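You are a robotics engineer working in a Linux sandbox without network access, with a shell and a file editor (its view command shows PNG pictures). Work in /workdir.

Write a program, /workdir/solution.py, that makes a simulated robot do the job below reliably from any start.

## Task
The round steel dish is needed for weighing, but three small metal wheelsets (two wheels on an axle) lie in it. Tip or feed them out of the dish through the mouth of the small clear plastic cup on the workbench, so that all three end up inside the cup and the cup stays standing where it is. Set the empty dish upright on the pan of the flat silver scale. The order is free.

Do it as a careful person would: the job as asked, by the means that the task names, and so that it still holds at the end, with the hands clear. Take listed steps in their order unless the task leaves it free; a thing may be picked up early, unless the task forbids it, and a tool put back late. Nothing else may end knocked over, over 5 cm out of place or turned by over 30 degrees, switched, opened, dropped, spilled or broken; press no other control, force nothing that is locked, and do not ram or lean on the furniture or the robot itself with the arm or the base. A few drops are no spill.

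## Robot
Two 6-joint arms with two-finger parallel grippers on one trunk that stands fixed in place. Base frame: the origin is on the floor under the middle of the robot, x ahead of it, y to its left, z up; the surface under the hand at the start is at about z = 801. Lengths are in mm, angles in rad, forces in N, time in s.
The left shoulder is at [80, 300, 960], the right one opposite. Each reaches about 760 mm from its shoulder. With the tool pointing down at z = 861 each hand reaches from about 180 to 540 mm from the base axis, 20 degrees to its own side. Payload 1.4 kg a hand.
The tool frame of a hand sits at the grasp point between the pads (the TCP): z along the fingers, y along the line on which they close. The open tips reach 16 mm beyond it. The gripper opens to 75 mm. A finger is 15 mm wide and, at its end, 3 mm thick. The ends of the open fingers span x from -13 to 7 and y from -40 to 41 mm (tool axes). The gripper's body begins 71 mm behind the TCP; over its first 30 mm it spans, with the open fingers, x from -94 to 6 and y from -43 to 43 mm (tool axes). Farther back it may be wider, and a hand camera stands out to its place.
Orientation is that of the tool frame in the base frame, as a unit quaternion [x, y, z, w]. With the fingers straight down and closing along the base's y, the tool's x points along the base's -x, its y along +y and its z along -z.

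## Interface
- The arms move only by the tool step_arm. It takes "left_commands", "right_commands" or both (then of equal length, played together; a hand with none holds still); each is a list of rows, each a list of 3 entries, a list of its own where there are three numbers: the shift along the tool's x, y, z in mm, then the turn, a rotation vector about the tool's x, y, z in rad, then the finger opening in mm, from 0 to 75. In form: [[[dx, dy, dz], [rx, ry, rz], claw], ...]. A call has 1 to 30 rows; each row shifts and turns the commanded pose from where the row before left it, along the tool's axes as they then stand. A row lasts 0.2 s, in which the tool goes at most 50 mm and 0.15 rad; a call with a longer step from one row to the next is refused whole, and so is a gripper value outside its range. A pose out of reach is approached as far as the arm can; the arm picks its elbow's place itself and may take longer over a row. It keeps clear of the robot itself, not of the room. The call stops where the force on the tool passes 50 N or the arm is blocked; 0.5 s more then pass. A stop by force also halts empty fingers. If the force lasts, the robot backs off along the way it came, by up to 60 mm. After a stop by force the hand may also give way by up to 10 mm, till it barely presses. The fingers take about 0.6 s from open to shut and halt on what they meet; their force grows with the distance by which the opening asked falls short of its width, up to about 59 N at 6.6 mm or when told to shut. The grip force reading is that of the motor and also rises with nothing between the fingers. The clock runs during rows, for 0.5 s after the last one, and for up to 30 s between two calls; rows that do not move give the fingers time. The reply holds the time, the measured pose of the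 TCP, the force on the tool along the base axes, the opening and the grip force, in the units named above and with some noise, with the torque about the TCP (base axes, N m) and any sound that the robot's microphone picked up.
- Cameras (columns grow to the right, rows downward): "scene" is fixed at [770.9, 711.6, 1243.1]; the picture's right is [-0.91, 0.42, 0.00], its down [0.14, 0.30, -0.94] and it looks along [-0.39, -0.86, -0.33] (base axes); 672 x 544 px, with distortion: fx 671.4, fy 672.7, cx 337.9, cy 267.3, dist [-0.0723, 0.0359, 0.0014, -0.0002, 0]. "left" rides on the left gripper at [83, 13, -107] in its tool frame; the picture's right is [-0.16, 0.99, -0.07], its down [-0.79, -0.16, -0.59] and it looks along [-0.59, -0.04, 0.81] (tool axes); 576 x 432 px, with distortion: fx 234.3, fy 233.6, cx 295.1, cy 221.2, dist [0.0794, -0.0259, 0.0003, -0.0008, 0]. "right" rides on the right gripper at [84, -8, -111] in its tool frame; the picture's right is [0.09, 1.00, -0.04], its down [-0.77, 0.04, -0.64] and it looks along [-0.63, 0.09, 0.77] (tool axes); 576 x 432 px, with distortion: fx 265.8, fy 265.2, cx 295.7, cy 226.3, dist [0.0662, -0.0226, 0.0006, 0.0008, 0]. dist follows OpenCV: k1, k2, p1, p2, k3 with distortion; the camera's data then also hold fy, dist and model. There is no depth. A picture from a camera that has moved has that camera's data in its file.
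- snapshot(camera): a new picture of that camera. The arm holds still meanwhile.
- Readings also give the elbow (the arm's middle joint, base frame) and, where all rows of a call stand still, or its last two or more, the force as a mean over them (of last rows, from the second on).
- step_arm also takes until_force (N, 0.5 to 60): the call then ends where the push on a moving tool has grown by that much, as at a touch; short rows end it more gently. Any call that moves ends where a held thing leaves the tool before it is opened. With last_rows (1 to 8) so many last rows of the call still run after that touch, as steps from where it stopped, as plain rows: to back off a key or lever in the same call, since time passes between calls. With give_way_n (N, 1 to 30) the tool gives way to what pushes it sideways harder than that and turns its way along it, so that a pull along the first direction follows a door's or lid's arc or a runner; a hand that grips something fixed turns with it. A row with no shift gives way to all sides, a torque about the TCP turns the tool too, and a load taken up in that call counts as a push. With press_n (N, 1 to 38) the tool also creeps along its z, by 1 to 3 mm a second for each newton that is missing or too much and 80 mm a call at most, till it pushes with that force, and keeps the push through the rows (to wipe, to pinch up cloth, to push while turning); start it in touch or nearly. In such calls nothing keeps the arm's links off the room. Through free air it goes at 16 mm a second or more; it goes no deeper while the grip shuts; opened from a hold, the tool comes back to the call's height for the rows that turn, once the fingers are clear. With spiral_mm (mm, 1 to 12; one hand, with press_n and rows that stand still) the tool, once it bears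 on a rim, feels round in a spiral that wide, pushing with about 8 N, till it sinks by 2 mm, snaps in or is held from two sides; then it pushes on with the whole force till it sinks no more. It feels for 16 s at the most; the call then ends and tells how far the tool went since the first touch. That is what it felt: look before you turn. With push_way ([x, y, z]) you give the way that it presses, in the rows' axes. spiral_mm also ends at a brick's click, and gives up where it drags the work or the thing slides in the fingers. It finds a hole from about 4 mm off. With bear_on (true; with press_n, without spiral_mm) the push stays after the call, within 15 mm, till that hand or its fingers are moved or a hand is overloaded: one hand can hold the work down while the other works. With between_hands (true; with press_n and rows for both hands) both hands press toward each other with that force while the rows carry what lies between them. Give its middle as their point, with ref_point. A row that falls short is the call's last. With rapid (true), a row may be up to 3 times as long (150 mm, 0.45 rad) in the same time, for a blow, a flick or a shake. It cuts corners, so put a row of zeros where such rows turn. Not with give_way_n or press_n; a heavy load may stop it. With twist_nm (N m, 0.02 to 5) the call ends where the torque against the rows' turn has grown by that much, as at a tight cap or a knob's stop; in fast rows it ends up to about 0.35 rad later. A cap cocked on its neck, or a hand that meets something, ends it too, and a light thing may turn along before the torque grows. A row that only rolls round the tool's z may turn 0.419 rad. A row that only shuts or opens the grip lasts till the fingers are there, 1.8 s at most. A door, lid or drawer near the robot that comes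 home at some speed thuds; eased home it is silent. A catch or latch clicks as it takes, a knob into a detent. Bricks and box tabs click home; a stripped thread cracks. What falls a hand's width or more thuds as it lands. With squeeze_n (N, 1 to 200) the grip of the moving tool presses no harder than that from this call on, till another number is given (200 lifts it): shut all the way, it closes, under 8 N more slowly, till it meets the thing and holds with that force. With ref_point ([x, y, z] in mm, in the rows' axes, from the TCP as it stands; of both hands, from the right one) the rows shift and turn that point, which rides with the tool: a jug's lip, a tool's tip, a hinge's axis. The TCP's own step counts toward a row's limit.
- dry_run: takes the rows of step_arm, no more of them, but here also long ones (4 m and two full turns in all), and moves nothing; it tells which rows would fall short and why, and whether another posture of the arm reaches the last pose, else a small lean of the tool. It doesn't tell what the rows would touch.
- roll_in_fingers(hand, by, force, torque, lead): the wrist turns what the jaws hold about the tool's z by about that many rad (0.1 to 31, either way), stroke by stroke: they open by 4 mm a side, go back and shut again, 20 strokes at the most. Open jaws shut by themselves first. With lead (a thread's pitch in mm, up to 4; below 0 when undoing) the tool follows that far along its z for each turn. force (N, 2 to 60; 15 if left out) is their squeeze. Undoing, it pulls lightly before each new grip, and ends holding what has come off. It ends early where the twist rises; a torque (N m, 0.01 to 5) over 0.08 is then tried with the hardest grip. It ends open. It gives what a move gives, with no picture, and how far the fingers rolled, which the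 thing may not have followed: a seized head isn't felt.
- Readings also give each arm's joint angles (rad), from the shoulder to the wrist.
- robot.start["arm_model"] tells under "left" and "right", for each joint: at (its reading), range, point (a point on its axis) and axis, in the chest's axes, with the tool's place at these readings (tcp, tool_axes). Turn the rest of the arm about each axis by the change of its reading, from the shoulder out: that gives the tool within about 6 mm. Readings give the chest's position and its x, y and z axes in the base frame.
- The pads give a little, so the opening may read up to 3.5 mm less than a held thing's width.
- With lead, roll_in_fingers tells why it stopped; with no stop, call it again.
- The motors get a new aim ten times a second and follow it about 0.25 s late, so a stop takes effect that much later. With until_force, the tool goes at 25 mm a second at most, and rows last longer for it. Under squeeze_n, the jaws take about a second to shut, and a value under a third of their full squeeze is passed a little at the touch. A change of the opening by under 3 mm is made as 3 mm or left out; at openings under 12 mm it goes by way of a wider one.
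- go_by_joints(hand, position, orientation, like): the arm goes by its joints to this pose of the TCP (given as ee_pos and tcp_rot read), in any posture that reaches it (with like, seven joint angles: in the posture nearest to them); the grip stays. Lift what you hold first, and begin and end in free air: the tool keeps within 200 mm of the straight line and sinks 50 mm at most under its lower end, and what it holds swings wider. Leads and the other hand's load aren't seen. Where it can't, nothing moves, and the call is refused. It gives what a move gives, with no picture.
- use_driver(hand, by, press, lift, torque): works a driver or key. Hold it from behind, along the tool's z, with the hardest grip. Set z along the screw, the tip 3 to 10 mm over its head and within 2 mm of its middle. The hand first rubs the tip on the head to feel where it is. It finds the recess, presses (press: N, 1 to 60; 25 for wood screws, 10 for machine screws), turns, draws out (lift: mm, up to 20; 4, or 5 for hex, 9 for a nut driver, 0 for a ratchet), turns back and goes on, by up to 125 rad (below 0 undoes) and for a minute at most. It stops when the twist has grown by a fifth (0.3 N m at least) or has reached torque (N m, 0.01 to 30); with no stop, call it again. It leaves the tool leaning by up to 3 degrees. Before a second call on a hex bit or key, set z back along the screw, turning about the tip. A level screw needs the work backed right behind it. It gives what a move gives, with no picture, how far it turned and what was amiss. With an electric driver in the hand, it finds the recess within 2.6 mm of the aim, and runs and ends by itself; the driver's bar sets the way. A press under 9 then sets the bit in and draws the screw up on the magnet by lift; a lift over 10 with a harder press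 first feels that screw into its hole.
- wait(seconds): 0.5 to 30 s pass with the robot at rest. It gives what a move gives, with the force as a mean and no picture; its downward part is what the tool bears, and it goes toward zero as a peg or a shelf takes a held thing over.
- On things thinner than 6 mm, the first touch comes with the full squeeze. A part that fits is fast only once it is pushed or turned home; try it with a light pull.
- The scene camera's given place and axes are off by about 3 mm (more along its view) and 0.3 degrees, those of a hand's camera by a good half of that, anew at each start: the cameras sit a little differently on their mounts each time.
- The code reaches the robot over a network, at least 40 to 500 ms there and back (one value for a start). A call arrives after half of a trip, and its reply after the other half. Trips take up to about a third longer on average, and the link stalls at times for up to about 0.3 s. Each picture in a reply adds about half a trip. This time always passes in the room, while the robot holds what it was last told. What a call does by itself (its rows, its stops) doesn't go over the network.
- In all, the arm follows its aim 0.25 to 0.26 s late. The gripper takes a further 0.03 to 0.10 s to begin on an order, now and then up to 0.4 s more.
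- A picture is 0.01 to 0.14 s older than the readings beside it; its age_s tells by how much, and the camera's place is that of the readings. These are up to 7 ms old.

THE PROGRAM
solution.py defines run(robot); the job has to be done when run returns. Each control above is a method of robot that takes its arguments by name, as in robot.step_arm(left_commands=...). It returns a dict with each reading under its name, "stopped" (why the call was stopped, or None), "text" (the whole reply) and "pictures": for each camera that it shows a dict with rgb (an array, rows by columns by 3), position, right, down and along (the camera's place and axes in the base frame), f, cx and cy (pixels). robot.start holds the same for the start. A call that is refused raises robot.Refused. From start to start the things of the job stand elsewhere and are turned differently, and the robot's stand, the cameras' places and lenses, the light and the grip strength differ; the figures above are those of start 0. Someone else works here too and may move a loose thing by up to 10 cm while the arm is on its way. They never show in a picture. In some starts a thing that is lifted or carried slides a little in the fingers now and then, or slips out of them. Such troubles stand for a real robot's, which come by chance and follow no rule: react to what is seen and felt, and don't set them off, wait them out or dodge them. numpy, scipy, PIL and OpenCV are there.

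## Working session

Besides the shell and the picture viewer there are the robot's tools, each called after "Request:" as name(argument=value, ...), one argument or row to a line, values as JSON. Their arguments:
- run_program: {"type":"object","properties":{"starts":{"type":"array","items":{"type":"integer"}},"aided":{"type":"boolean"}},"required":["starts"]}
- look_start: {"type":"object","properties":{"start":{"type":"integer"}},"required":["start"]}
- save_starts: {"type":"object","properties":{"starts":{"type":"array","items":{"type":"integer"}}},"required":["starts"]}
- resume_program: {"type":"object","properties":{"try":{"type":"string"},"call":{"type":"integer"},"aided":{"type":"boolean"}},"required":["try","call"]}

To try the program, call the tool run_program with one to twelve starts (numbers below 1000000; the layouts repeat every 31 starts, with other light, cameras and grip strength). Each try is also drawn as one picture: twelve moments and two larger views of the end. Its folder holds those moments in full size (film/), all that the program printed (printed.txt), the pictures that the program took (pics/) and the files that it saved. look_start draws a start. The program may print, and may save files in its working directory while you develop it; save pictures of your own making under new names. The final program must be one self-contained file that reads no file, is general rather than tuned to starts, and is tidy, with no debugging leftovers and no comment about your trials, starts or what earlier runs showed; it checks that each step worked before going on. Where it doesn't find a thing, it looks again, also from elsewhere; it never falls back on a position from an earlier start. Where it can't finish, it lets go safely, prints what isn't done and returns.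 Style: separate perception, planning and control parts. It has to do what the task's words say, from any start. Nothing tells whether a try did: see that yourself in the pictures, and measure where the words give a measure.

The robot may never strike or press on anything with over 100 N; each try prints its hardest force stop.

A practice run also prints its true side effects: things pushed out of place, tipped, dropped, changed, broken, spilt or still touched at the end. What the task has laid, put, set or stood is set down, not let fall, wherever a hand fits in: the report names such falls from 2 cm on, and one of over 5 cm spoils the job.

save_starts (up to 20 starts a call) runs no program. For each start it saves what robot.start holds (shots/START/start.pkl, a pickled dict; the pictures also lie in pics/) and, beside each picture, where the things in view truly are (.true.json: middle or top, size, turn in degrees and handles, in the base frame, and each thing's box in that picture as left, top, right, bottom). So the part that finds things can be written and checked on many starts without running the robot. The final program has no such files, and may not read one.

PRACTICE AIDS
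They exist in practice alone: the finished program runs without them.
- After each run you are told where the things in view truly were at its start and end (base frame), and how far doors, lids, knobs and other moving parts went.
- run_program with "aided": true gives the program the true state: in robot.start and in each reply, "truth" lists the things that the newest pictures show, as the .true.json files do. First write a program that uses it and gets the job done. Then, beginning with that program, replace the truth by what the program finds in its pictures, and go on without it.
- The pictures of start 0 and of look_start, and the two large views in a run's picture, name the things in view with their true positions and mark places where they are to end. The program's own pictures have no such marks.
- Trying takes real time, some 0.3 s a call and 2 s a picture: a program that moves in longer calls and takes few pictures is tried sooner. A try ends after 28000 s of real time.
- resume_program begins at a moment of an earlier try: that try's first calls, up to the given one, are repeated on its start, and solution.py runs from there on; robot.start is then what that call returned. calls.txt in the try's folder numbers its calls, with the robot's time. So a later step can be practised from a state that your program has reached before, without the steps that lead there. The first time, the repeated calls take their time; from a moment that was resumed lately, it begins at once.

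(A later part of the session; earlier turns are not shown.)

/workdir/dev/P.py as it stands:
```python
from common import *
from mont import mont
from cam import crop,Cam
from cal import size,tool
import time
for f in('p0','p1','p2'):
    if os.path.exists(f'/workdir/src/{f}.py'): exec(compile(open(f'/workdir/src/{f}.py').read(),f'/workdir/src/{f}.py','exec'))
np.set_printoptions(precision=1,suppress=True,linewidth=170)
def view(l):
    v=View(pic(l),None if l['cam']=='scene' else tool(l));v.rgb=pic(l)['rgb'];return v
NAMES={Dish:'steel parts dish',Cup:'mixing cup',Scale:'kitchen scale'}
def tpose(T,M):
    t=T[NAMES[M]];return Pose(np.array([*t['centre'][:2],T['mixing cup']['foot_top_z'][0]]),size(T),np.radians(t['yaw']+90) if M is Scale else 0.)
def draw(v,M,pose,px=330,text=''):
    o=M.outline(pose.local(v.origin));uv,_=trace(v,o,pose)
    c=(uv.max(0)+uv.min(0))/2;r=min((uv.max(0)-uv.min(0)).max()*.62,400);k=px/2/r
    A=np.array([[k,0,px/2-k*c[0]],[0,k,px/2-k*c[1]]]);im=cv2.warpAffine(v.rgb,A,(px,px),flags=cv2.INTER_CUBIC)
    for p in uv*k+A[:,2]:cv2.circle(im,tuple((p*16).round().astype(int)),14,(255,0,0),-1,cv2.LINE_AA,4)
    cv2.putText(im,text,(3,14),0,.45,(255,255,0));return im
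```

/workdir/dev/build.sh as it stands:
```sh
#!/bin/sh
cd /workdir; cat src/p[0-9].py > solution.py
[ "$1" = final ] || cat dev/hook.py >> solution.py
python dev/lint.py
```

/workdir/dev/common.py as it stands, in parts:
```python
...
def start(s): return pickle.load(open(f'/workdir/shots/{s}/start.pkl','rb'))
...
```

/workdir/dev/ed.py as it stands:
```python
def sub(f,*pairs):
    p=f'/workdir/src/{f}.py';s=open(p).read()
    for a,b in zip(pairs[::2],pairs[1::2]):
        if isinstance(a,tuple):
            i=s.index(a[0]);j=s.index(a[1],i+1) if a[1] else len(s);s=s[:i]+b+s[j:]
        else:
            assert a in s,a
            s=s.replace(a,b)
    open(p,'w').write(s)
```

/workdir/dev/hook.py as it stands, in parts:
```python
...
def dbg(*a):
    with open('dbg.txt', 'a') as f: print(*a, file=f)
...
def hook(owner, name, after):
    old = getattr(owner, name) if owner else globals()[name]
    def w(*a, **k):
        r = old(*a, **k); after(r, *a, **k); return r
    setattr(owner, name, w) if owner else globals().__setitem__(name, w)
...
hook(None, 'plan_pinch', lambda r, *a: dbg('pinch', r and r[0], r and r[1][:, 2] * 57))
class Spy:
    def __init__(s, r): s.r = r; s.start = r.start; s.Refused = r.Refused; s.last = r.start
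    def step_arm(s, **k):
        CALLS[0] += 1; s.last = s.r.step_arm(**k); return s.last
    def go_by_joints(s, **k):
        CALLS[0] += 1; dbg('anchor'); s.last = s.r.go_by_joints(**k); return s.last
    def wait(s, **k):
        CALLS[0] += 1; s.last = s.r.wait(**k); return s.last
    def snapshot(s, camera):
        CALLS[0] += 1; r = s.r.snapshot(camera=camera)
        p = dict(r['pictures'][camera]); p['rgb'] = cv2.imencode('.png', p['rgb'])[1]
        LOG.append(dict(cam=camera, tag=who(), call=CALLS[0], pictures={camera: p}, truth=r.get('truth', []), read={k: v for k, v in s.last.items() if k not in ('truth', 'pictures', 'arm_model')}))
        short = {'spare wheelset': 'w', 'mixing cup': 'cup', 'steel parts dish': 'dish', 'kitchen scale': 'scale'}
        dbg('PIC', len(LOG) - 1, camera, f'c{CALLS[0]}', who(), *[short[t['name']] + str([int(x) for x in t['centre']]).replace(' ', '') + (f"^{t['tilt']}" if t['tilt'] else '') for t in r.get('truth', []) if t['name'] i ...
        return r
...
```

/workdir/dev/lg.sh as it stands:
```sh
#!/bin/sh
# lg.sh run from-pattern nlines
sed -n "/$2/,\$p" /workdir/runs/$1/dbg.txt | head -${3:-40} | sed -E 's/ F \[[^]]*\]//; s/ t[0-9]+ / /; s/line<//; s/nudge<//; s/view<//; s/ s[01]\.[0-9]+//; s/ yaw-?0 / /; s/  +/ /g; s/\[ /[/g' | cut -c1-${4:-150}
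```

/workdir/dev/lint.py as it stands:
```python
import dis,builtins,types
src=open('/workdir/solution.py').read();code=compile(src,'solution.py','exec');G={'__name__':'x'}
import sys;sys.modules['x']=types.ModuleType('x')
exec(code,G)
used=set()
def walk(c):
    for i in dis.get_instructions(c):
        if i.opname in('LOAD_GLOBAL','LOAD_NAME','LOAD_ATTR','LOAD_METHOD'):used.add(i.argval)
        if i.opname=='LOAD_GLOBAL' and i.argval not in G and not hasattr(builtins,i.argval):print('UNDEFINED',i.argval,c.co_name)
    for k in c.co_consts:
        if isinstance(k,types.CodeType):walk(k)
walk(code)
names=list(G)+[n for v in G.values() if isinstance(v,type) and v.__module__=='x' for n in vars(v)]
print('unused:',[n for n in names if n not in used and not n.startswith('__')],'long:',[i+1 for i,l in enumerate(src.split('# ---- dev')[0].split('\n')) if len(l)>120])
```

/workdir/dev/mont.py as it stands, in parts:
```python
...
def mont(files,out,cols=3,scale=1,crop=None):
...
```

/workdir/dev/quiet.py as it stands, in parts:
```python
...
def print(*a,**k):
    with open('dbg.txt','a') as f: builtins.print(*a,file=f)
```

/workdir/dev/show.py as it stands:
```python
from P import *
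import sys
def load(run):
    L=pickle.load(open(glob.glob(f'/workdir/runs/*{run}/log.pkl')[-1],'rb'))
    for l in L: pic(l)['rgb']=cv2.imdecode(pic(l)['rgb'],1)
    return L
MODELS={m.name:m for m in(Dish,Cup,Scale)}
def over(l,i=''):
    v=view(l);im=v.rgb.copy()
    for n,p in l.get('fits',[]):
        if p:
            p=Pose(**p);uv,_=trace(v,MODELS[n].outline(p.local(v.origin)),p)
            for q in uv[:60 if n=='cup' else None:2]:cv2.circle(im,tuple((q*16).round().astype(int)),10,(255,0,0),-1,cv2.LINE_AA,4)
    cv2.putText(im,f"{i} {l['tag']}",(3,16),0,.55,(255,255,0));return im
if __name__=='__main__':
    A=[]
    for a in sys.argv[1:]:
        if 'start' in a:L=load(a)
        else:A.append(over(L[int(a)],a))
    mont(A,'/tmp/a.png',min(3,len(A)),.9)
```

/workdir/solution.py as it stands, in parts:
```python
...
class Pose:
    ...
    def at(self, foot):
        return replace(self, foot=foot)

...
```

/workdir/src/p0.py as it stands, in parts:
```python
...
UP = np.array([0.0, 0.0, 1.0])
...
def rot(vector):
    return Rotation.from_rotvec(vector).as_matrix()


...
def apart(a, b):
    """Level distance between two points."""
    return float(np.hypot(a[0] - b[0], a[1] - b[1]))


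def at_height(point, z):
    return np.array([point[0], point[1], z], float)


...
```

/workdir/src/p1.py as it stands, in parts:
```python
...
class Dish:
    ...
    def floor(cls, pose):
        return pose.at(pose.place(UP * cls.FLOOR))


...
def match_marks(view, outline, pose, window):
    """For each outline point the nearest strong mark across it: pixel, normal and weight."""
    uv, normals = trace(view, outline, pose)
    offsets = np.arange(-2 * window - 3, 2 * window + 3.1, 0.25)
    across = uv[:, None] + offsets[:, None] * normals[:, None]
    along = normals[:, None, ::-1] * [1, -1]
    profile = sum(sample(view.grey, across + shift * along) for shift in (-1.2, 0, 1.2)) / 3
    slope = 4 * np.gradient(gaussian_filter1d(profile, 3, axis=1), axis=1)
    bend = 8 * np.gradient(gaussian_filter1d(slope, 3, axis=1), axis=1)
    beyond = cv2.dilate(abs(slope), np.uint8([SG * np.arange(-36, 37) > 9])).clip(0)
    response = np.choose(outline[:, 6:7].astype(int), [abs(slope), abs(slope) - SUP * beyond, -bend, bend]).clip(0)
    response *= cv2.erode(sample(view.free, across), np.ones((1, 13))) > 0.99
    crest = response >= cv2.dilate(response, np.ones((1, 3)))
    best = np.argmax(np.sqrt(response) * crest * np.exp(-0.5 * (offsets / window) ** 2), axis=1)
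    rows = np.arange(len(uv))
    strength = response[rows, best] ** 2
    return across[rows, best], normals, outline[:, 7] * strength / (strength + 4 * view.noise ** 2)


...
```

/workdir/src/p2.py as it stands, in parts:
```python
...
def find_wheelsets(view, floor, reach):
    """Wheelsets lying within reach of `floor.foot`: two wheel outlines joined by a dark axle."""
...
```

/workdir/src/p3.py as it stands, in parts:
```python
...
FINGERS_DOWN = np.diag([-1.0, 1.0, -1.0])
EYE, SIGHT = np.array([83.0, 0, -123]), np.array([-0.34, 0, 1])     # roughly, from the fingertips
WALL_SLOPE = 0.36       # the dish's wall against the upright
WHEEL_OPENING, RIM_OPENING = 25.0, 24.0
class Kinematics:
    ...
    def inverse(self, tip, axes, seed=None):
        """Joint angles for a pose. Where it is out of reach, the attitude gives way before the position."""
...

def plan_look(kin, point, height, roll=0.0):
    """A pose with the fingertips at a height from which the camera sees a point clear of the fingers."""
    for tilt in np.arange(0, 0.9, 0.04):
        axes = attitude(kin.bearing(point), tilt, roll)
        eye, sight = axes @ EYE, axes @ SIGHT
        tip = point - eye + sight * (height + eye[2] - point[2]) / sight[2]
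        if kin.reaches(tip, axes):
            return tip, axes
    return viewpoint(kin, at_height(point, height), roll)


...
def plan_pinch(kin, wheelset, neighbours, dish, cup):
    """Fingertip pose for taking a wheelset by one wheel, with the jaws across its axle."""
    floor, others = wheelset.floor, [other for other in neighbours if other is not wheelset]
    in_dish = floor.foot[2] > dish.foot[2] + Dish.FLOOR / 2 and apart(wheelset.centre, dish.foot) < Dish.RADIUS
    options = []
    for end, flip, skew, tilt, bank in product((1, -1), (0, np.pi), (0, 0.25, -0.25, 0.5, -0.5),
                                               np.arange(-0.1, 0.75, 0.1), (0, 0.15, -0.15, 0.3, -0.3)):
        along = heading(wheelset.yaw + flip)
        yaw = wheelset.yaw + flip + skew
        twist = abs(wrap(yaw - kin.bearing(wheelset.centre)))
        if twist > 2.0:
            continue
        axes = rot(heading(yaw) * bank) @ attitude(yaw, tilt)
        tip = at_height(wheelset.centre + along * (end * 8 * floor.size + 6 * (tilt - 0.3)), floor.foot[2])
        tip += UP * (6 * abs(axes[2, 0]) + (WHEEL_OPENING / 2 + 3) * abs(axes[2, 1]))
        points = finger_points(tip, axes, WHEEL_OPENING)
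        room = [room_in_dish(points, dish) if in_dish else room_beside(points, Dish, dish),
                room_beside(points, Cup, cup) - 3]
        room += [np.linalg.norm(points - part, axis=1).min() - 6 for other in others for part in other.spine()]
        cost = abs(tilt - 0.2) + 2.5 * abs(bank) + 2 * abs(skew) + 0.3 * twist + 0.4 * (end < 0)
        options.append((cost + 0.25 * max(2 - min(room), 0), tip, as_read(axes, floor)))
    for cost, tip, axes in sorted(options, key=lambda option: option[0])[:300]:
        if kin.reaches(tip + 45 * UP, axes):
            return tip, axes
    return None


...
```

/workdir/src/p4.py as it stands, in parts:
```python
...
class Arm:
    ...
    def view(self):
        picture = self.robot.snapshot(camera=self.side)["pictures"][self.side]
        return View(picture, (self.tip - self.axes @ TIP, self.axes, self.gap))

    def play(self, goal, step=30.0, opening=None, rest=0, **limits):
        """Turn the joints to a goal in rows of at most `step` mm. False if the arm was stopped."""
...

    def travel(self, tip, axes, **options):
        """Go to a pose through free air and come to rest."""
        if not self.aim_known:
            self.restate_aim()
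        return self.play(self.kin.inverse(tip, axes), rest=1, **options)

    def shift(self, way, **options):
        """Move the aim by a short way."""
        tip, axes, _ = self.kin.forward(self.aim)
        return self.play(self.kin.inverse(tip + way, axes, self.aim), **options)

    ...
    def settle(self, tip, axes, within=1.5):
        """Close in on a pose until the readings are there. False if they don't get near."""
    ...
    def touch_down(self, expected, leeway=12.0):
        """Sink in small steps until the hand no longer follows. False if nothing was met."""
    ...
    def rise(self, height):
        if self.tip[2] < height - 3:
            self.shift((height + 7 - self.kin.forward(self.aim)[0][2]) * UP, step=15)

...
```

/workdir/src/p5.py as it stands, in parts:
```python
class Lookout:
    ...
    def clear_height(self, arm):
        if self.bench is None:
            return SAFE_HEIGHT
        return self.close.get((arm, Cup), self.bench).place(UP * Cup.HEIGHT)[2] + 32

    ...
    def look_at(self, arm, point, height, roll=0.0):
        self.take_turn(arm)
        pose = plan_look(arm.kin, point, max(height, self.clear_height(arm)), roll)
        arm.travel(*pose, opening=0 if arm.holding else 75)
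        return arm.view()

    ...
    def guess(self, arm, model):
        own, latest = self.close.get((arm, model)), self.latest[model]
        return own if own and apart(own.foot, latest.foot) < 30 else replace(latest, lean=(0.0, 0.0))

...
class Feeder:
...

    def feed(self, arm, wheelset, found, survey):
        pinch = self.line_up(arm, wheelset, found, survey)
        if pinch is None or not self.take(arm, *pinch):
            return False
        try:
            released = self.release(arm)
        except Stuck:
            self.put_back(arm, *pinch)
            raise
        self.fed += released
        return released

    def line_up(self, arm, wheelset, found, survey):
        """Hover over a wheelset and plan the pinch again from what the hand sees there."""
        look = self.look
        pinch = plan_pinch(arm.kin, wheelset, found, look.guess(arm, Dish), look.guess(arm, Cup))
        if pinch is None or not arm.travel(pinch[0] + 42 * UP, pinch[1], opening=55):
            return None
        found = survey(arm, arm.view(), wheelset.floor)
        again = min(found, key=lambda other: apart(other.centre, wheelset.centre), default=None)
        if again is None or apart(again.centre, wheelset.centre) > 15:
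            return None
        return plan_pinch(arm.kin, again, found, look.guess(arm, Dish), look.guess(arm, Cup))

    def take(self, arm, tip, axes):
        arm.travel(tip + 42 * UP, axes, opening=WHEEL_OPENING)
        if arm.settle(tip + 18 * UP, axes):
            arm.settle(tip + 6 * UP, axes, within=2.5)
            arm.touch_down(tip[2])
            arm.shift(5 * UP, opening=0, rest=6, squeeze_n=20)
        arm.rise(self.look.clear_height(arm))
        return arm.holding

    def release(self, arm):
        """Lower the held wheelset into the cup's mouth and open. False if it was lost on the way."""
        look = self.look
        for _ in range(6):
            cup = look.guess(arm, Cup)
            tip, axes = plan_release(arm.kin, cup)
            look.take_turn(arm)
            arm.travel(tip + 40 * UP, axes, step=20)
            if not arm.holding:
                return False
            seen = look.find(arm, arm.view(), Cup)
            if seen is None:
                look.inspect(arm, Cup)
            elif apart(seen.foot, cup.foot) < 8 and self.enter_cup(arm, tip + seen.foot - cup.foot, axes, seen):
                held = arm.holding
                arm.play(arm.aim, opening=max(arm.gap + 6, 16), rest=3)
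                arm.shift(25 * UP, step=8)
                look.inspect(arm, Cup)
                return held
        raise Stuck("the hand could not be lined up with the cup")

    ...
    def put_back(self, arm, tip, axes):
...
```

```bash
cd /workdir/dev && cat > /tmp/e.py <<'E'
from ed import sub
sub('p1','72, FK)','72, OUTERMOST_EDGE)','90, RK)','90, OUTERMOST_EDGE)','[SG * np.arange(-36, 37) > 9]','[np.arange(-36, 37) < -9]','SUP * beyond','1.2 * beyond')
sub('p3','EYE, SIGHT = np.array([83.0, 0, -123]), np.array([-0.34, 0, 1])     # roughly, from the fingertips',"EYE = np.array([83.0, 0, -123])     # about where a hand's camera sits from the fingertips",
'def plan_look(kin, point, height, roll=0.0):','def plan_look(kin, point, height, roll, jaws_open):',
'axes @ EYE, axes @ SIGHT','axes @ EYE, axes @ [-0.45 if jaws_open else -0.34, 0, 1]',
'end * 8 * floor.size','end * 7 * floor.size')
sub('p4','''    def travel(self, tip, axes, **options):''','''    def travel(self, tip, axes, step=30.0, opening=None):''',
'return self.play(self.kin.inverse(tip, axes), rest=1, **options)','return self.play(self.kin.inverse(tip, axes), step, opening, rest=1 if opening is None else 2)')
sub('p5','max(height, self.clear_height(arm)), roll)','max(height, self.clear_height(arm)), roll, not arm.holding)',
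('    def feed(','    def release('),'''    def feed(self, arm, wheelset, found, survey):
        """One go at one wheelset. `survey` finds the wheelsets in a picture of the place where it lies."""
        wheelset, pinch = self.line_up(arm, wheelset, found, survey)
        if pinch is None or not self.take(arm, wheelset, *pinch):
            return False
        try:
            released = self.release(arm)
        except Stuck:
            self.put_back(arm, *pinch)
            raise
        self.fed += released
        return released

    def line_up(self, arm, wheelset, found, survey):
        """Hover over a wheelset; where it lies as seen from there, and the pinch for it."""
        look = self.look
        pinch = plan_pinch(arm.kin, wheelset, found, look.guess(arm, Dish), look.guess(arm, Cup))
        if pinch is None or not arm.travel(pinch[0] + 42 * UP, pinch[1], opening=55):
            return None, None
        found = survey(arm, arm.view(), wheelset.floor)
        again = min(found, key=lambda other: apart(other.centre, wheelset.centre), default=None)
        if again is None or apart(again.centre, wheelset.centre) > 15:
            return None, None
        return again, plan_pinch(arm.kin, again, found, look.guess(arm, Dish), look.guess(arm, Cup))

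    def take(self, arm, wheelset, tip, axes):
        arm.travel(tip + 42 * UP, axes, opening=WHEEL_OPENING)
        if arm.settle(tip + 18 * UP, axes):
            for _ in range(3):
                arm.settle(tip + 6 * UP, axes, within=2.0)
                arm.touch_down(tip[2])
                felt = wheelset.floor.foot[2] + arm.tip[2] - tip[2]
                seen = wheelset_between_fingers(arm.view(), wheelset, felt)
                if seen is None or apart(tip + seen.centre - wheelset.centre, arm.tip) < 4.5:
                    break
                tip, wheelset = tip + seen.centre - wheelset.centre, seen
                arm.shift(16 * UP, step=8)
            arm.play(arm.kin.inverse(arm.tip - 6 * UP, arm.axes, arm.aim), opening=0, rest=6, squeeze_n=20)
        arm.rise(self.look.clear_height(arm))
        return arm.holding

''')
open('/workdir/src/p2.py','a').write('''

def wheelset_between_fingers(view, expected, floor_height):
    """A wheelset seen anew with the fingertips on the floor, whose height is then known by touch."""
    for found in find_wheelsets(view, expected.floor.at(at_height(expected.centre, floor_height)), 22):
        if found.score > 0.04 and apart(found.centre, expected.centre) < 11:
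            return found
    return None
''')
s=open('hook.py').read()
s=s.replace("class Spy:","hook(None, 'wheelset_between_fingers', lambda r, v, w, h: dbg('between dz %.1f' % (h - w.floor.foot[2]), r and (r.centre - v.pivot) @ rot(UP * np.arctan2(*(v.pivot - v.origin)[1::-1])), r and (r.centre - w.centre)[:2], r and round(r.score * 1000)))\nclass Spy:")
open('hook.py','w').write(s)
E
PYTHONPATH=. python /tmp/e.py; ./build.sh
cat > sum.py <<'E'
import sys,re,glob,numpy as np
# one-screen story of each run
for d in sorted(glob.glob(f'/workdir/runs/{sys.argv[1]}*'),key=lambda d:int(d.split('start')[-1])):
    T=open(d+'/dbg.txt').read().split('\n');out=[];last={};sc={};F=0
    for l in T:
        if l.startswith('PIC'):
            for n,x,t in re.findall(r'(cup|dish|scale)(\[[^]]*\])(\^\d+)?',l):
                x=np.array(eval(x))
                if n in last and np.hypot(*(x-last[n])[:2])>(3 if n!='dish' else 10) and not(n=='dish' and ('carry' in l or carry)):out.append(f'{n.upper()}{(x-last[n])[:2]}@{l.split()[1]}')
                if t and int(t[1:])>(8 if n=='dish' else 1):out.append(f'{n}{t}@{l.split()[1]}')
                last[n]=x
            carry='carry' in l
            if 'overviews' in l and 'scene' not in l:out.append('survey')
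        elif l.startswith('between'):
            m=re.findall(r'dz (\S+) (?:\[([^]]*)\])?',l)[0];out.append(f"(z{float(m[0]):.0f} {','.join('%.0f'%float(a) for a in m[1].split()[:2])})")
        elif 'rise<take' in l:out.append('g'+l.split('gap')[1].strip())
        elif l.startswith('plan_carry'):out.append('carry' if '[' in l else 'nocarry')
        elif l.startswith('find') and 'None' not in l:sc.setdefault(l.split()[1],[]).append(float(l[-4:]))
        elif l.startswith('DROP'):out.append(l)
        if 'STOP' in l:out.append(l[l.index('STOP'):][:70]+'@'+l.split()[1])
        if 'SOUND' in l:out.append(l[l.index('SOUND'):][:50]+'@'+l.split()[1])
    print(d.split('start')[-1],':',*out,{k:min(v) for k,v in sc.items()},open(d+'/printed.txt').read().strip()[:200])
E
```

```text
unused: ['sys'] long: []
```

Request:
run_program(
  starts=[13,19,12,20,22,23,24,25],
  aided=true,
)

```text
start 13: the program ran to its end; ended at 209 s after 151 calls; force stops 0; side effects: none; picture: runs/015_start13/film.png
truly, at the start (base frame, mm): spare wheelset middle [508.0, 187.0, 771.0], turned -75.0 degrees; mixing cup middle [416.0, -17.0, 776.0], turned -101.0 degrees; spare wheelset middle [521.0, 135.0, 771.0], turned -75.0 degrees; spare wheelset middle [478.0, 151.0, 771.0], turned -75.0 degrees; steel parts dish middle [501.0, 157.0, 772.0], turned -75.0 degrees; kitchen scale pan top [486.0, -202.0, 769.0], turned -81.0 degrees; kitchen scale tare button middle [395.0, -268.0, 770.0], slid to -0.0 (shut 0.0, open 2.0); kitchen scale middle [469.0, -204.0, 761.0], turned -81.0 degrees
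truly, at the end (base frame, mm): spare wheelset middle [413.0, -26.0, 761.0], turned -117.0 degrees; mixing cup middle [416.0, -19.0, 776.0], turned -100.0 degrees; spare wheelset middle [420.0, -11.0, 761.0], turned -115.0 degrees; spare wheelset middle [412.0, -19.0, 761.0], turned -116.0 degrees; steel parts dish middle [492.0, -202.0, 789.0], turned -106.0 degrees; kitchen scale pan top [486.0, -202.0, 769.0], turned -81.0 degrees; kitchen scale tare button middle [395.0, -268.0, 770.0], slid to -0.0 (shut 0.0, open 2.0); kitchen scale middle [469.0, -204.0, 761.0], turned -81.0 degrees
truly, parts that move: kitchen scale tare button slides from 0 (shut) to 2 (open) mm: -0 at the start, -0 to -0 on the way, -0 at the end; rear truck turns from 0 (shut) to 4 (open) degrees: 0 at the start, 0 to 0 on the way, 0 at the end; motor flywheel turns from 0 (shut) to 360 (open) degrees: 0 at the start, 0 to 0 on the way, 0 at the end; rear coupler turns from 0 (shut) to 18 (open) degrees: -0 at the start, -0 to -0 on the way, -0 at the end; top pedestal drawer slides from 0 (shut) to 434 (open) mm: 0 at the start, 0 to 0 on the way, 0 at the end; rear truck trailing wheelset turns from 0 (shut) to 360 (open) degrees: 0 at the start, 0 to 0 on the way, 0 at the end; harness socket turns from -25 (shut) to 90 (open) degrees: -25 at the start, -25 to -25 on the way, -25 at the end; wire harness turns from -100 (shut) to 0 (open) degrees: -0 at the start, -0 to -0 on the way, -0 at the end

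start 19: the program ran to its end; ended at 257 s after 175 calls; force stops 0; side effects: none; picture: runs/015_start19/film.png
truly, at the start (base frame, mm): spare wheelset middle [429.0, 263.0, 815.0], turned -78.0 degrees; mixing cup middle [407.0, 44.0, 821.0], turned 34.0 degrees; spare wheelset middle [441.0, 207.0, 815.0], turned -78.0 degrees; spare wheelset middle [395.0, 227.0, 815.0], turned -78.0 degrees; steel parts dish middle [420.0, 232.0, 817.0], turned -78.0 degrees; kitchen scale pan top [471.0, -204.0, 814.0], turned -94.0 degrees; kitchen scale tare button middle [361.0, -254.0, 815.0], slid to -0.0 (shut 0.0, open 2.0); kitchen scale middle [453.0, -203.0, 805.0], turned -94.0 degrees; steel probe middle [612.0, 493.0, 798.0], turned -91.0 degrees; soldering iron cord middle [707.0, -185.0, 800.0]; rear truck middle [708.0, 470.0, 823.0], turned to 0.0 degrees (shut 0.0, open 4.0); roller stand middle [713.0, 457.0, 805.0], turned -72.0 degrees; roller stand middle [703.0, 488.0, 805.0], turned -72.0 degrees; sound decoder middle [687.0, 535.0, 857.0], turned -72.0 degrees; motor flywheel middle [687.0, 538.0, 841.0], turned to 0.0 degrees (shut 0.0, open 360.0); locomotive chassis middle [688.0, 533.0, 836.0], turned -72.0 degrees
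truly, at the end (base frame, mm): spare wheelset middle [410.0, 40.0, 805.0], turned 143.0 degrees; mixing cup middle [405.0, 44.0, 821.0], turned 33.0 degrees; spare wheelset middle [395.0, 47.0, 811.0], turned -64.0 degrees; spare wheelset middle [410.0, 42.0, 807.0], turned 178.0 degrees; steel parts dish middle [477.0, -200.0, 835.0], turned -125.0 degrees; kitchen scale pan top [471.0, -204.0, 814.0], turned -94.0 degrees; kitchen scale tare button middle [361.0, -254.0, 815.0], slid to -0.0 (shut 0.0, open 2.0); kitchen scale middle [453.0, -203.0, 805.0], turned -94.0 degrees; steel probe middle [612.0, 493.0, 798.0], turned -91.0 degrees
truly, parts that move: kitchen scale tare button slides from 0 (shut) to 2 (open) mm: -0 at the start, -0 to -0 on the way, -0 at the end; rear truck turns from 0 (shut) to 4 (open) degrees: 0 at the start, 0 to 0 on the way, 0 at the end; motor flywheel turns from 0 (shut) to 360 (open) degrees: 0 at the start, 0 to 0 on the way, 0 at the end; rear coupler turns from 0 (shut) to 18 (open) degrees: 0 at the start, 0 to 0 on the way, 0 at the end; wire harness turns from -100 (shut) to 0 (open) degrees: -0 at the start, -0 to -0 on the way, -0 at the end; second stand right roller turns from 0 (shut) to 360 (open) degrees: -0.3 at the start, -0.3 to -0.3 on the way, -0.3 at the end

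start 12: the program ran to its end; ended at 213 s after 142 calls; force stops 0; side effects: none; picture: runs/015_start12/film.png
truly, at the start (base frame, mm): spare wheelset middle [471.0, 128.0, 831.0], turned -83.0 degrees; mixing cup middle [317.0, -115.0, 837.0], turned 134.0 degrees; spare wheelset middle [478.0, 70.0, 831.0], turned -83.0 degrees; spare wheelset middle [433.0, 94.0, 831.0], turned -83.0 degrees; steel parts dish middle [459.0, 97.0, 833.0], turned -83.0 degrees; kitchen scale pan top [433.0, -338.0, 829.0], turned -94.0 degrees; kitchen scale middle [414.0, -336.0, 820.0], turned -94.0 degrees; kitchen scale tare button middle [320.0, -387.0, 831.0], slid to -0.0 (shut 0.0, open 2.0); soldering iron cord middle [671.0, -353.0, 815.0]; soldering iron middle [733.0, -240.0, 850.0], turned -7.0 degrees; soldering iron stand middle [751.0, -242.0, 836.0], turned -97.0 degrees; top pedestal drawer middle [549.0, -113.0, 522.0], slid to 0.0 (shut 0.0, open 474.0)
truly, at the end (base frame, mm): spare wheelset middle [319.0, -115.0, 821.0], turned 126.0 degrees; mixing cup middle [321.0, -117.0, 837.0], turned 134.0 degrees; spare wheelset middle [316.0, -120.0, 822.0], turned -145.0 degrees; spare wheelset middle [321.0, -111.0, 822.0], turned 67.0 degrees; steel parts dish middle [437.0, -336.0, 851.0], turned -131.0 degrees; kitchen scale pan top [433.0, -338.0, 829.0], turned -94.0 degrees; kitchen scale tare button middle [320.0, -387.0, 831.0], slid to -0.0 (shut 0.0, open 2.0); kitchen scale middle [414.0, -336.0, 820.0], turned -94.0 degrees; soldering iron cord middle [671.0, -353.0, 815.0]
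truly, parts that move: kitchen scale tare button slides from 0 (shut) to 2 (open) mm: -0 at the start, -0 to -0 on the way, -0 at the end; top pedestal drawer slides from 0 (shut) to 474 (open) mm: 0 at the start, 0 to 0 on the way, 0 at the end; rear truck turns from 0 (shut) to 4 (open) degrees: 0 at the start, 0 to 0 on the way, 0 at the end; motor flywheel turns from 0 (shut) to 360 (open) degrees: 0 at the start, 0 to 0 on the way, 0 at the end; rear truck trailing wheelset turns from 0 (shut) to 360 (open) degrees: 0 at the start, 0 to 0 on the way, 0 at the end; rear coupler turns from 0 (shut) to 18 (open) degrees: 0 at the start, 0 to 0 on the way, 0 at the end; wire harness turns from -100 (shut) to 0 (open) degrees: -0 at the start, -0 to -0 on the way, -0 at the end; harness socket turns from -25 (shut) to 90 (open) degrees: -25 at the start, -25 to -25 on the way, -25 at the end

start 20: the program ran to its end; ended at 351 s after 205 calls; force stops 0; side effects: none; picture: runs/015_start20/film.png
truly, at the start (base frame, mm): spare wheelset middle [524.0, 213.0, 865.0], turned -73.0 degrees; mixing cup middle [482.0, -29.0, 871.0], turned -176.0 degrees; spare wheelset middle [541.0, 156.0, 865.0], turned -73.0 degrees; spare wheelset middle [492.0, 172.0, 865.0], turned -73.0 degrees; steel parts dish middle [517.0, 180.0, 866.0], turned -73.0 degrees; kitchen scale pan top [493.0, -244.0, 863.0], turned -100.0 degrees; kitchen scale tare button middle [372.0, -281.0, 864.0], slid to -0.0 (shut 0.0, open 2.0); kitchen scale middle [474.0, -240.0, 854.0], turned -100.0 degrees; soldering iron cord middle [754.0, -248.0, 848.0]; steel probe middle [729.0, 503.0, 847.0], turned -87.0 degrees; rear truck middle [819.0, 415.0, 872.0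], turned to 0.0 degrees (shut 0.0, open 4.0); soldering iron middle [817.0, -117.0, 884.0], turned -1.0 degrees; sound decoder middle [803.0, 485.0, 908.0], turned -77.0 degrees; locomotive chassis middle [803.0, 482.0, 887.0], turned -77.0 degrees; motor flywheel middle [802.0, 487.0, 891.0], turned to 0.0 degrees (shut 0.0, open 360.0)
truly, at the end (base frame, mm): mixing cup middle [485.0, -31.0, 871.0], turned -176.0 degrees; spare wheelset middle [492.0, -28.0, 854.0], turned -144.0 degrees; steel parts dish middle [503.0, -241.0, 886.0], turned -107.0 degrees; kitchen scale pan top [493.0, -244.0, 863.0], turned -100.0 degrees; kitchen scale tare button middle [372.0, -281.0, 864.0], slid to -0.0 (shut 0.0, open 2.0); kitchen scale middle [474.0, -240.0, 854.0], turned -100.0 degrees
truly, parts that move: kitchen scale tare button slides from 0 (shut) to 2 (open) mm: -0 at the start, -0 to -0 on the way, -0 at the end; rear truck turns from 0 (shut) to 4 (open) degrees: 0 at the start, 0 to 0 on the way, 0 at the end; motor flywheel turns from 0 (shut) to 360 (open) degrees: 0 at the start, 0 to 0 on the way, 0 at the end; rear coupler turns from 0 (shut) to 18 (open) degrees: -0 at the start, -0 to -0 on the way, -0 at the end; top pedestal drawer slides from 0 (shut) to 487 (open) mm: 0 at the start, 0 to 0 on the way, 0 at the end; wire harness turns from -100 (shut) to 0 (open) degrees: -0 at the start, -0 to -0 on the way, -0 at the end; harness socket turns from -25 (shut) to 90 (open) degrees: -25 at the start, -25 to -25 on the way, -25 at the end; front truck turns from 0 (shut) to 4 (open) degrees: -0 at the start, -0 to -0 on the way, -0 at the end

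start 22: the program ran to its end; ended at 227 s after 148 calls; force stops 0; side effects: none; picture: runs/015_start22/film.png
truly, at the start (base frame, mm): spare wheelset middle [528.0, 189.0, 832.0], turned -100.0 degrees; mixing cup middle [388.0, -41.0, 838.0], turned -57.0 degrees; spare wheelset middle [518.0, 132.0, 832.0], turned -100.0 degrees; spare wheelset middle [482.0, 168.0, 832.0], turned -100.0 degrees; steel parts dish middle [508.0, 163.0, 834.0], turned -100.0 degrees; kitchen scale pan top [503.0, -261.0, 831.0], turned -79.0 degrees; kitchen scale tare button middle [407.0, -337.0, 832.0], slid to -0.0 (shut 0.0, open 2.0); kitchen scale middle [485.0, -265.0, 821.0], turned -79.0 degrees; soldering iron cord middle [743.0, -240.0, 816.0]; sound decoder middle [771.0, 463.0, 874.0], turned -75.0 degrees; motor flywheel middle [770.0, 465.0, 858.0], turned to 0.0 degrees (shut 0.0, open 360.0); locomotive chassis middle [772.0, 460.0, 853.0], turned -75.0 degrees; wire harness middle [761.0, 508.0, 890.0], turned to -0.0 degrees (shut -100.0, open 0.0); harness socket middle [760.0, 513.0, 904.0], turned to -25.0 degrees (shut -25.0, open 90.0); front truck middle [753.0, 530.0, 840.0], turned to -0.0 degrees (shut 0.0, open 4.0); soldering iron middle [808.0, -121.0, 851.0], turned 2.0 degrees
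truly, at the end (base frame, mm): spare wheelset middle [386.0, -47.0, 822.0], turned 18.0 degrees; mixing cup middle [388.0, -41.0, 838.0], turned -57.0 degrees; spare wheelset middle [390.0, -40.0, 825.0], turned -173.0 degrees; spare wheelset middle [398.0, -46.0, 828.0], turned -158.0 degrees; steel parts dish middle [515.0, -259.0, 852.0], turned -138.0 degrees; kitchen scale pan top [503.0, -261.0, 831.0], turned -79.0 degrees; kitchen scale tare button middle [407.0, -337.0, 832.0], slid to -0.0 (shut 0.0, open 2.0); kitchen scale middle [485.0, -265.0, 821.0], turned -79.0 degrees
truly, parts that move: kitchen scale tare button slides from 0 (shut) to 2 (open) mm: -0 at the start, -0 to -0 on the way, -0 at the end; motor flywheel turns from 0 (shut) to 360 (open) degrees: 0 at the start, 0 to 0 on the way, 0 at the end; wire harness turns from -100 (shut) to 0 (open) degrees: -0 at the start, -0 to -0 on the way, -0 at the end; harness socket turns from -25 (shut) to 90 (open) degrees: -25 at the start, -25 to -25 on the way, -25 at the end; front truck turns from 0 (shut) to 4 (open) degrees: -0 at the start, -0 to -0 on the way, -0 at the end; rear truck turns from 0 (shut) to 4 (open) degrees: 0 at the start, 0 to 0 on the way, 0 at the end; rear coupler turns from 0 (shut) to 18 (open) degrees: -0 at the start, -0 to -0 on the way, -0 at the end; top pedestal drawer slides from 0 (shut) to 473 (open) mm: 0 at the start, 0 to 0 on the way, 0 at the end

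start 23: the program ran to its end; ended at 245 s after 152 calls; force stops 0; side effects: none; picture: runs/015_start23/film.png
truly, at the start (base frame, mm): spare wheelset middle [468.0, 202.0, 760.0], turned -77.0 degrees; mixing cup middle [455.0, 17.0, 766.0], turned -28.0 degrees; spare wheelset middle [479.0, 150.0, 760.0], turned -77.0 degrees; spare wheelset middle [436.0, 168.0, 760.0], turned -77.0 degrees; steel parts dish middle [460.0, 173.0, 762.0], turned -77.0 degrees; kitchen scale pan top [479.0, -234.0, 759.0], turned -92.0 degrees; kitchen scale tare button middle [379.0, -282.0, 760.0], slid to -0.0 (shut 0.0, open 2.0); kitchen scale middle [462.0, -233.0, 750.0], turned -92.0 degrees
truly, at the end (base frame, mm): spare wheelset middle [460.0, 16.0, 751.0], turned -176.0 degrees; mixing cup middle [457.0, 16.0, 766.0], turned -29.0 degrees; spare wheelset middle [452.0, 19.0, 753.0], turned -110.0 degrees; spare wheelset middle [458.0, 19.0, 754.0], turned -72.0 degrees; steel parts dish middle [485.0, -235.0, 779.0], turned -113.0 degrees; kitchen scale pan top [479.0, -234.0, 759.0], turned -92.0 degrees; kitchen scale tare button middle [379.0, -282.0, 760.0], slid to -0.0 (shut 0.0, open 2.0); kitchen scale middle [462.0, -233.0, 750.0], turned -92.0 degrees
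truly, parts that move: kitchen scale tare button slides from 0 (shut) to 2 (open) mm: -0 at the start, -0 to -0 on the way, -0 at the end; rear truck turns from 0 (shut) to 4 (open) degrees: 0 at the start, 0 to 0 on the way, 0 at the end; motor flywheel turns from 0 (shut) to 360 (open) degrees: 0 at the start, 0 to 0 on the way, 0 at the end; harness socket turns from -25 (shut) to 90 (open) degrees: -25 at the start, -25 to -25 on the way, -25 at the end; rear coupler turns from 0 (shut) to 18 (open) degrees: 0 at the start, 0 to 0 on the way, 0 at the end; top pedestal drawer slides from 0 (shut) to 431 (open) mm: 0 at the start, 0 to 0 on the way, 0 at the end; wire harness turns from -100 (shut) to 0 (open) degrees: -0 at the start, -0 to -0 on the way, -0 at the end; second stand right roller turns from 0 (shut) to 360 (open) degrees: -0.3 at the start, -0.3 to -0.3 on the way, -0.3 at the end

start 24: the program ran to its end; ended at 206 s after 140 calls; force stops 0; side effects: none; picture: runs/015_start24/film.png
truly, at the start (base frame, mm): spare wheelset middle [502.0, 215.0, 820.0], turned -83.0 degrees; mixing cup middle [420.0, -23.0, 825.0], turned -5.0 degrees; spare wheelset middle [508.0, 158.0, 820.0], turned -83.0 degrees; spare wheelset middle [464.0, 182.0, 820.0], turned -83.0 degrees; steel parts dish middle [490.0, 185.0, 821.0], turned -83.0 degrees; kitchen scale pan top [444.0, -251.0, 818.0], turned -113.0 degrees; kitchen scale middle [427.0, -244.0, 809.0], turned -113.0 degrees; kitchen scale tare button middle [324.0, -262.0, 819.0], slid to -0.0 (shut 0.0, open 2.0); soldering iron cord middle [697.0, -230.0, 804.0]; soldering iron middle [768.0, -126.0, 838.0], turned -4.0 degrees; locomotive chassis middle [785.0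, 448.0, 841.0], turned -80.0 degrees; wire harness middle [779.0, 495.0, 877.0], turned to -0.0 degrees (shut -100.0, open 0.0); soldering iron stand middle [786.0, -126.0, 824.0], turned -94.0 degrees; harness socket middle [778.0, 501.0, 891.0], turned to -25.0 degrees (shut -25.0, open 90.0)
truly, at the end (base frame, mm): spare wheelset middle [419.0, -27.0, 809.0], turned -120.0 degrees; mixing cup middle [422.0, -25.0, 825.0], turned -4.0 degrees; spare wheelset middle [414.0, -33.0, 815.0], turned -167.0 degrees; spare wheelset middle [426.0, -20.0, 809.0], turned -102.0 degrees; steel parts dish middle [446.0, -250.0, 840.0], turned -123.0 degrees; kitchen scale pan top [444.0, -251.0, 818.0], turned -113.0 degrees; kitchen scale tare button middle [324.0, -262.0, 819.0], slid to -0.0 (shut 0.0, open 2.0); kitchen scale middle [427.0, -244.0, 809.0], turned -113.0 degrees
truly, parts that move: kitchen scale tare button slides from 0 (shut) to 2 (open) mm: -0 at the start, -0 to -0 on the way, -0 at the end; wire harness turns from -100 (shut) to 0 (open) degrees: -0 at the start, -0 to -0 on the way, -0 at the end; harness socket turns from -25 (shut) to 90 (open) degrees: -25 at the start, -25 to -25 on the way, -25 at the end; motor flywheel turns from 0 (shut) to 360 (open) degrees: 0 at the start, 0 to 0 on the way, 0 at the end; rear truck turns from 0 (shut) to 4 (open) degrees: 0 at the start, 0 to 0 on the way, 0 at the end; orange motor lead turns from 0 (shut) to 40 (open) degrees: 0 at the start, 0 to 0 on the way, 0 at the end; front truck turns from 0 (shut) to 4 (open) degrees: -0 at the start, -0 to -0 on the way, -0 at the end; second stand right roller turns from 0 (shut) to 360 (open) degrees: -0.3 at the start, -0.3 to -0.3 on the way, -0.3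 at the end

start 25: the program ran to its end; ended at 227 s after 160 calls; force stops 0; side effects: none; picture: runs/015_start25/film.png
truly, at the start (base frame, mm): spare wheelset middle [450.0, 214.0, 747.0], turned -79.0 degrees; mixing cup middle [368.0, 17.0, 752.0], turned 130.0 degrees; spare wheelset middle [460.0, 162.0, 747.0], turned -79.0 degrees; spare wheelset middle [418.0, 181.0, 747.0], turned -79.0 degrees; steel parts dish middle [441.0, 186.0, 748.0], turned -79.0 degrees; kitchen scale pan top [478.0, -196.0, 745.0], turned -90.0 degrees; kitchen scale tare button middle [380.0, -248.0, 746.0], slid to -0.0 (shut 0.0, open 2.0); kitchen scale middle [461.0, -196.0, 737.0], turned -90.0 degrees; steel probe middle [612.0, 438.0, 731.0], turned -43.0 degrees
truly, at the end (base frame, mm): spare wheelset middle [370.0, 25.0, 737.0], turned 38.0 degrees; mixing cup middle [364.0, 21.0, 752.0], turned 129.0 degrees; spare wheelset middle [358.0, 20.0, 743.0], turned -131.0 degrees; spare wheelset middle [362.0, 19.0, 737.0], turned 40.0 degrees; steel parts dish middle [481.0, -197.0, 765.0], turned -123.0 degrees; kitchen scale pan top [478.0, -196.0, 745.0], turned -90.0 degrees; kitchen scale tare button middle [380.0, -248.0, 746.0], slid to -0.0 (shut 0.0, open 2.0); kitchen scale middle [461.0, -196.0, 737.0], turned -90.0 degrees
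truly, parts that move: kitchen scale tare button slides from 0 (shut) to 2 (open) mm: -0 at the start, -0 to -0 on the way, -0 at the end; rear truck turns from 0 (shut) to 4 (open) degrees: 0 at the start, 0 to 0 on the way, 0 at the end; motor flywheel turns from 0 (shut) to 360 (open) degrees: 0 at the start, 0 to 0 on the way, 0 at the end; rear coupler turns from 0 (shut) to 18 (open) degrees: 0 at the start, 0 to 0 on the way, 0 at the end; orange motor lead turns from 0 (shut) to 40 (open) degrees: 0 at the start, 0 to 0 on the way, 0 at the end; top pedestal drawer slides from 0 (shut) to 429 (open) mm: 0 at the start, 0 to 0 on the way, 0 at the end; wire harness turns from -100 (shut) to 0 (open) degrees: -0 at the start, -0 to -0 on the way, -0 at the end; harness socket turns from -25 (shut) to 90 (open) degrees: -25 at the start, -25 to -25 on the way, -25 at the end
```

```bash
cd /workdir; python dev/sum.py 015; grep PIC runs/015_start20/dbg.txt | sed -n '20,24p;$p' | cut -c1-170
```

```text
12 : (z0 -5,-3) CUP[ 3 -1]@9 (z-1 -3,-1) (z0 -7,-0) carry {'dish': 0.83, 'cup': 0.54, 'scale': 0.6} 
13 : (z3 -8,1) (z3 -7,-1) (z2 -6,-1) carry {'dish': 0.85, 'cup': 0.67, 'scale': 0.69} 
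19 : survey (z-5 2,-4) (z-0 -6,1) (z-4 1,-2) (z0 -4,-1) (z-5 -0,-1) (z0 -4,1) carry {'dish': 0.87, 'cup': 0.49, 'scale': 0.58} 
20 : (z0 -4,-3) CUP[ 4 -2]@10 (z1 -5,-0) (z-1 -5,-2) nocarry carry carry {'dish': 0.8, 'cup': 0.67, 'scale': 0.8} 
22 : (z-0 -6,-0) (z-1 -6,-1) (z0 -7,-1) carry {'dish': 0.8, 'cup': 0.72, 'scale': 0.53} 
23 : (z-3 -6,-1) (z-1 -2,-3) (z-0 -5,-1) (z-2 -4,-0) carry {'dish': 0.89, 'cup': 0.5, 'scale': 0.62} 
24 : (z-0 -5,-2) (z0 -4,-0) (z-0 -4,-0) carry {'dish': 0.84, 'cup': 0.57, 'scale': 0.55} 
25 : (z-4 -3,-2) (z-4 -4,-0) (z-5 -1,-0) (z0 -4,0) carry {'dish': 0.86, 'cup': 0.5, 'scale': 0.48} 
PIC 19 left c83 view<take<feed w[481,-37,854]^4 cup[485,-31,871] w[492,-26,854]^66 w[492,172,865]^5 dish[518,179,866] scale[474,-240,854]
PIC 20 left c87 view<release<feed w[481,-37,854]^4 cup[485,-31,871] w[492,-26,854]^66 w[482,-28,936]^13 dish[518,180,866] scale[474,-240,854]
PIC 21 left c95 view<release<feed w[481,-37,854]^4 cup[485,-31,871] w[492,-26,854]^66 w[480,-28,933]^13 dish[518,180,866] scale[474,-240,854]
PIC 22 left c101 view<enter_cup<release w[481,-37,854]^4 cup[485,-31,871] w[492,-26,854]^66 w[480,-27,893]^13 dish[518,180,866] scale[474,-240,854]
PIC 23 left c106 view<look_at<inspect w[481,-37,854]^5 cup[485,-31,871] w[492,-28,854]^60 w[482,-29,854]^8 dish[518,180,866] scale[474,-240,854]
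PIC 56 right c204 view<look_at<inspect w[481,-37,854]^5 cup[485,-31,871] w[492,-28,854]^60 w[482,-29,854]^8 dish[503,-241,886] scale[474,-240,854]
```

```bash
cd /workdir && dev/lg.sh 015_start20 'PIC 20 ' 21 120 | sed -E 's/ w\[.*//' ; grep -A1 -h -E '^PIC.*(release|look_at)' runs/01[245]*/dbg.txt | grep -v '^--' | paste - - | grep 'find cup' | awk '{print $5, $NF}' | sort | awk '{a[$1]=a[$1] (n[$1]++<6?" "$2:"")} END{for(k in a)print k,n[k],a[k]}'; sed -n '/PIC 0/,/PIC 5/p' runs/015_start19/dbg.txt | grep -E '^(scan|find)' | cut -c1-100
```

```text
PIC 20 left c87 release<feed
find cup [484.8 -36.8 852.6] lean[-3.3 -1.8] sc0.80
 l c88 settle [485.5 -38.8 908.8] err [-0.7 -1.1 -6.5] tilt27 gap 10.8 
 l c89 settle [487. -38.5 921.6] err [-1.8 -0.2 -8.7] tilt27 gap 10.8 
 l c90 settle [487.8 -39.5 917.9] err [-0.3 -1.7 -2.5] tilt28 gap 10.8 
 l c91 settle [486.2 -39.1 912.7] err [-1.3 -2. -5.8] tilt27 gap 10.8 
 l c92 settle [488.7 -39.7 923.6] err [-0.5 -2.4 -1.5] tilt28 gap 10.8 
 l c93 shift<rise [488.9 -40.5 950.5] err [-0.3 -3.3 5.1] tilt29 gap 10.8 
 l c94 travel<release [486.6 -39.7 938.3] err [-0.6 -1. 0.3] tilt28 gap 10.8 
PIC 21 left c95 release<feed
find cup [484.9 -36.8 853. ] lean[-3.2 -1.8] sc0.74
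 l c96 settle [486.3 -38.8 909.1] err [-1.8 -1. -10.6] tilt27 gap 10.8 
 l c97 settle [487.8 -39.7 924.3] err [-1.5 -1.9 -9.3] tilt28 gap 10.8 
 l c98 settle [487.7 -39.5 917.7] err [-1.5 -2.5 -6.5] tilt28 gap 10.8 
 l c99 settle [486.8 -38.5 916.7] err [-1.9 -2.4 -6.2] tilt28 gap 10.8 
 l c100 settle [488.2 -38.5 899.9] err [-1.3 -2. -4. ] tilt27 gap 10.8 
PIC 22 left c101 enter_cup<release
find cup [486.2 -35.1 854.7] lean[-4. -1.4] sc0.73
 l c102 release<feed [487.5 -37.3 897. ] err [-2. -0.8 -6.9] tilt27 gap 16.8 
 l c103 shift<release [487.9 -37.3 923.9] err [-1.6 -0.8 -5. ] tilt28 gap 16.8 
 l c104 shift<rise [489.3 -38.3 953.6] err [-0.2 -1.8 6.1] tilt29 gap 16.8 
view<look_at<gather_strays 11  None None None sc0.57 sc0.61 sc0.68
view<release<rel 9  sc0.70 sc0.75 sc0.75 sc0.76 sc0.76 sc0.76
view<enter_cup<release 45  sc0.65 sc0.66 sc0.66 sc0.69 sc0.69 sc0.70
view<release<feed 39  sc0.68 sc0.69 sc0.70 sc0.71 sc0.71 sc0.73
view<look_at<inspect 86  sc0.72 sc0.73 sc0.73 sc0.73 sc0.73 sc0.74
scan_all [374.9 -47.4 882.6] s1.102 yaw-0 lean[-0. -0.] sc0.53
scan_all [427.2 211.7 779.2] s0.973 yaw-0 lean[5.4 1.7] sc0.70
find dish [416.3 232.  803.8] s0.973 yaw-0 lean[-0.2  2. ] sc0.90
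find dish [417.1 232.8 801.9] s0.973 yaw-0 lean[-0.7  2.2] sc0.90
scan cup [403.5  49.  800. ] s0.973 yaw0 lean[-0.8  1.6] sc0.78
find cup [403.4  45.6 803.1] s0.973 yaw-0 lean[-0.3  1.1] sc0.79
```

```bash
cd /workdir/dev && python - <<'E'
from show import *
L=load('015_start19');mont([cv2.resize(over(L[i],i),(576,432)) for i in(0,1)],'/tmp/a.png',2,.8);print(pic(L[0])['position'])
print([[int(x) for x in start(s)['pictures']['scene']['position']] for s in range(0,40,2)])
E
```

```text
[-586.7  677.7 1313.9]
[[770, 711, 1243], [587, 992, 1138], [912, -520, 1330], [1033, -440, 1220], [577, 955, 1130], [965, 507, 1166], [968, 563, 1158], [827, -553, 1320], [1023, -428, 1337], [991, 578, 1160], [1013, 493, 1377], [1042, 512, 1193], [1076, 379, 1291], [1028, 482, 1265], [-84, 1030, 1358], [986, 549, 1229], [747, 977, 1343], [1071, 511, 1191], [1085, 512, 1161], [665, 640, 1278]]
```

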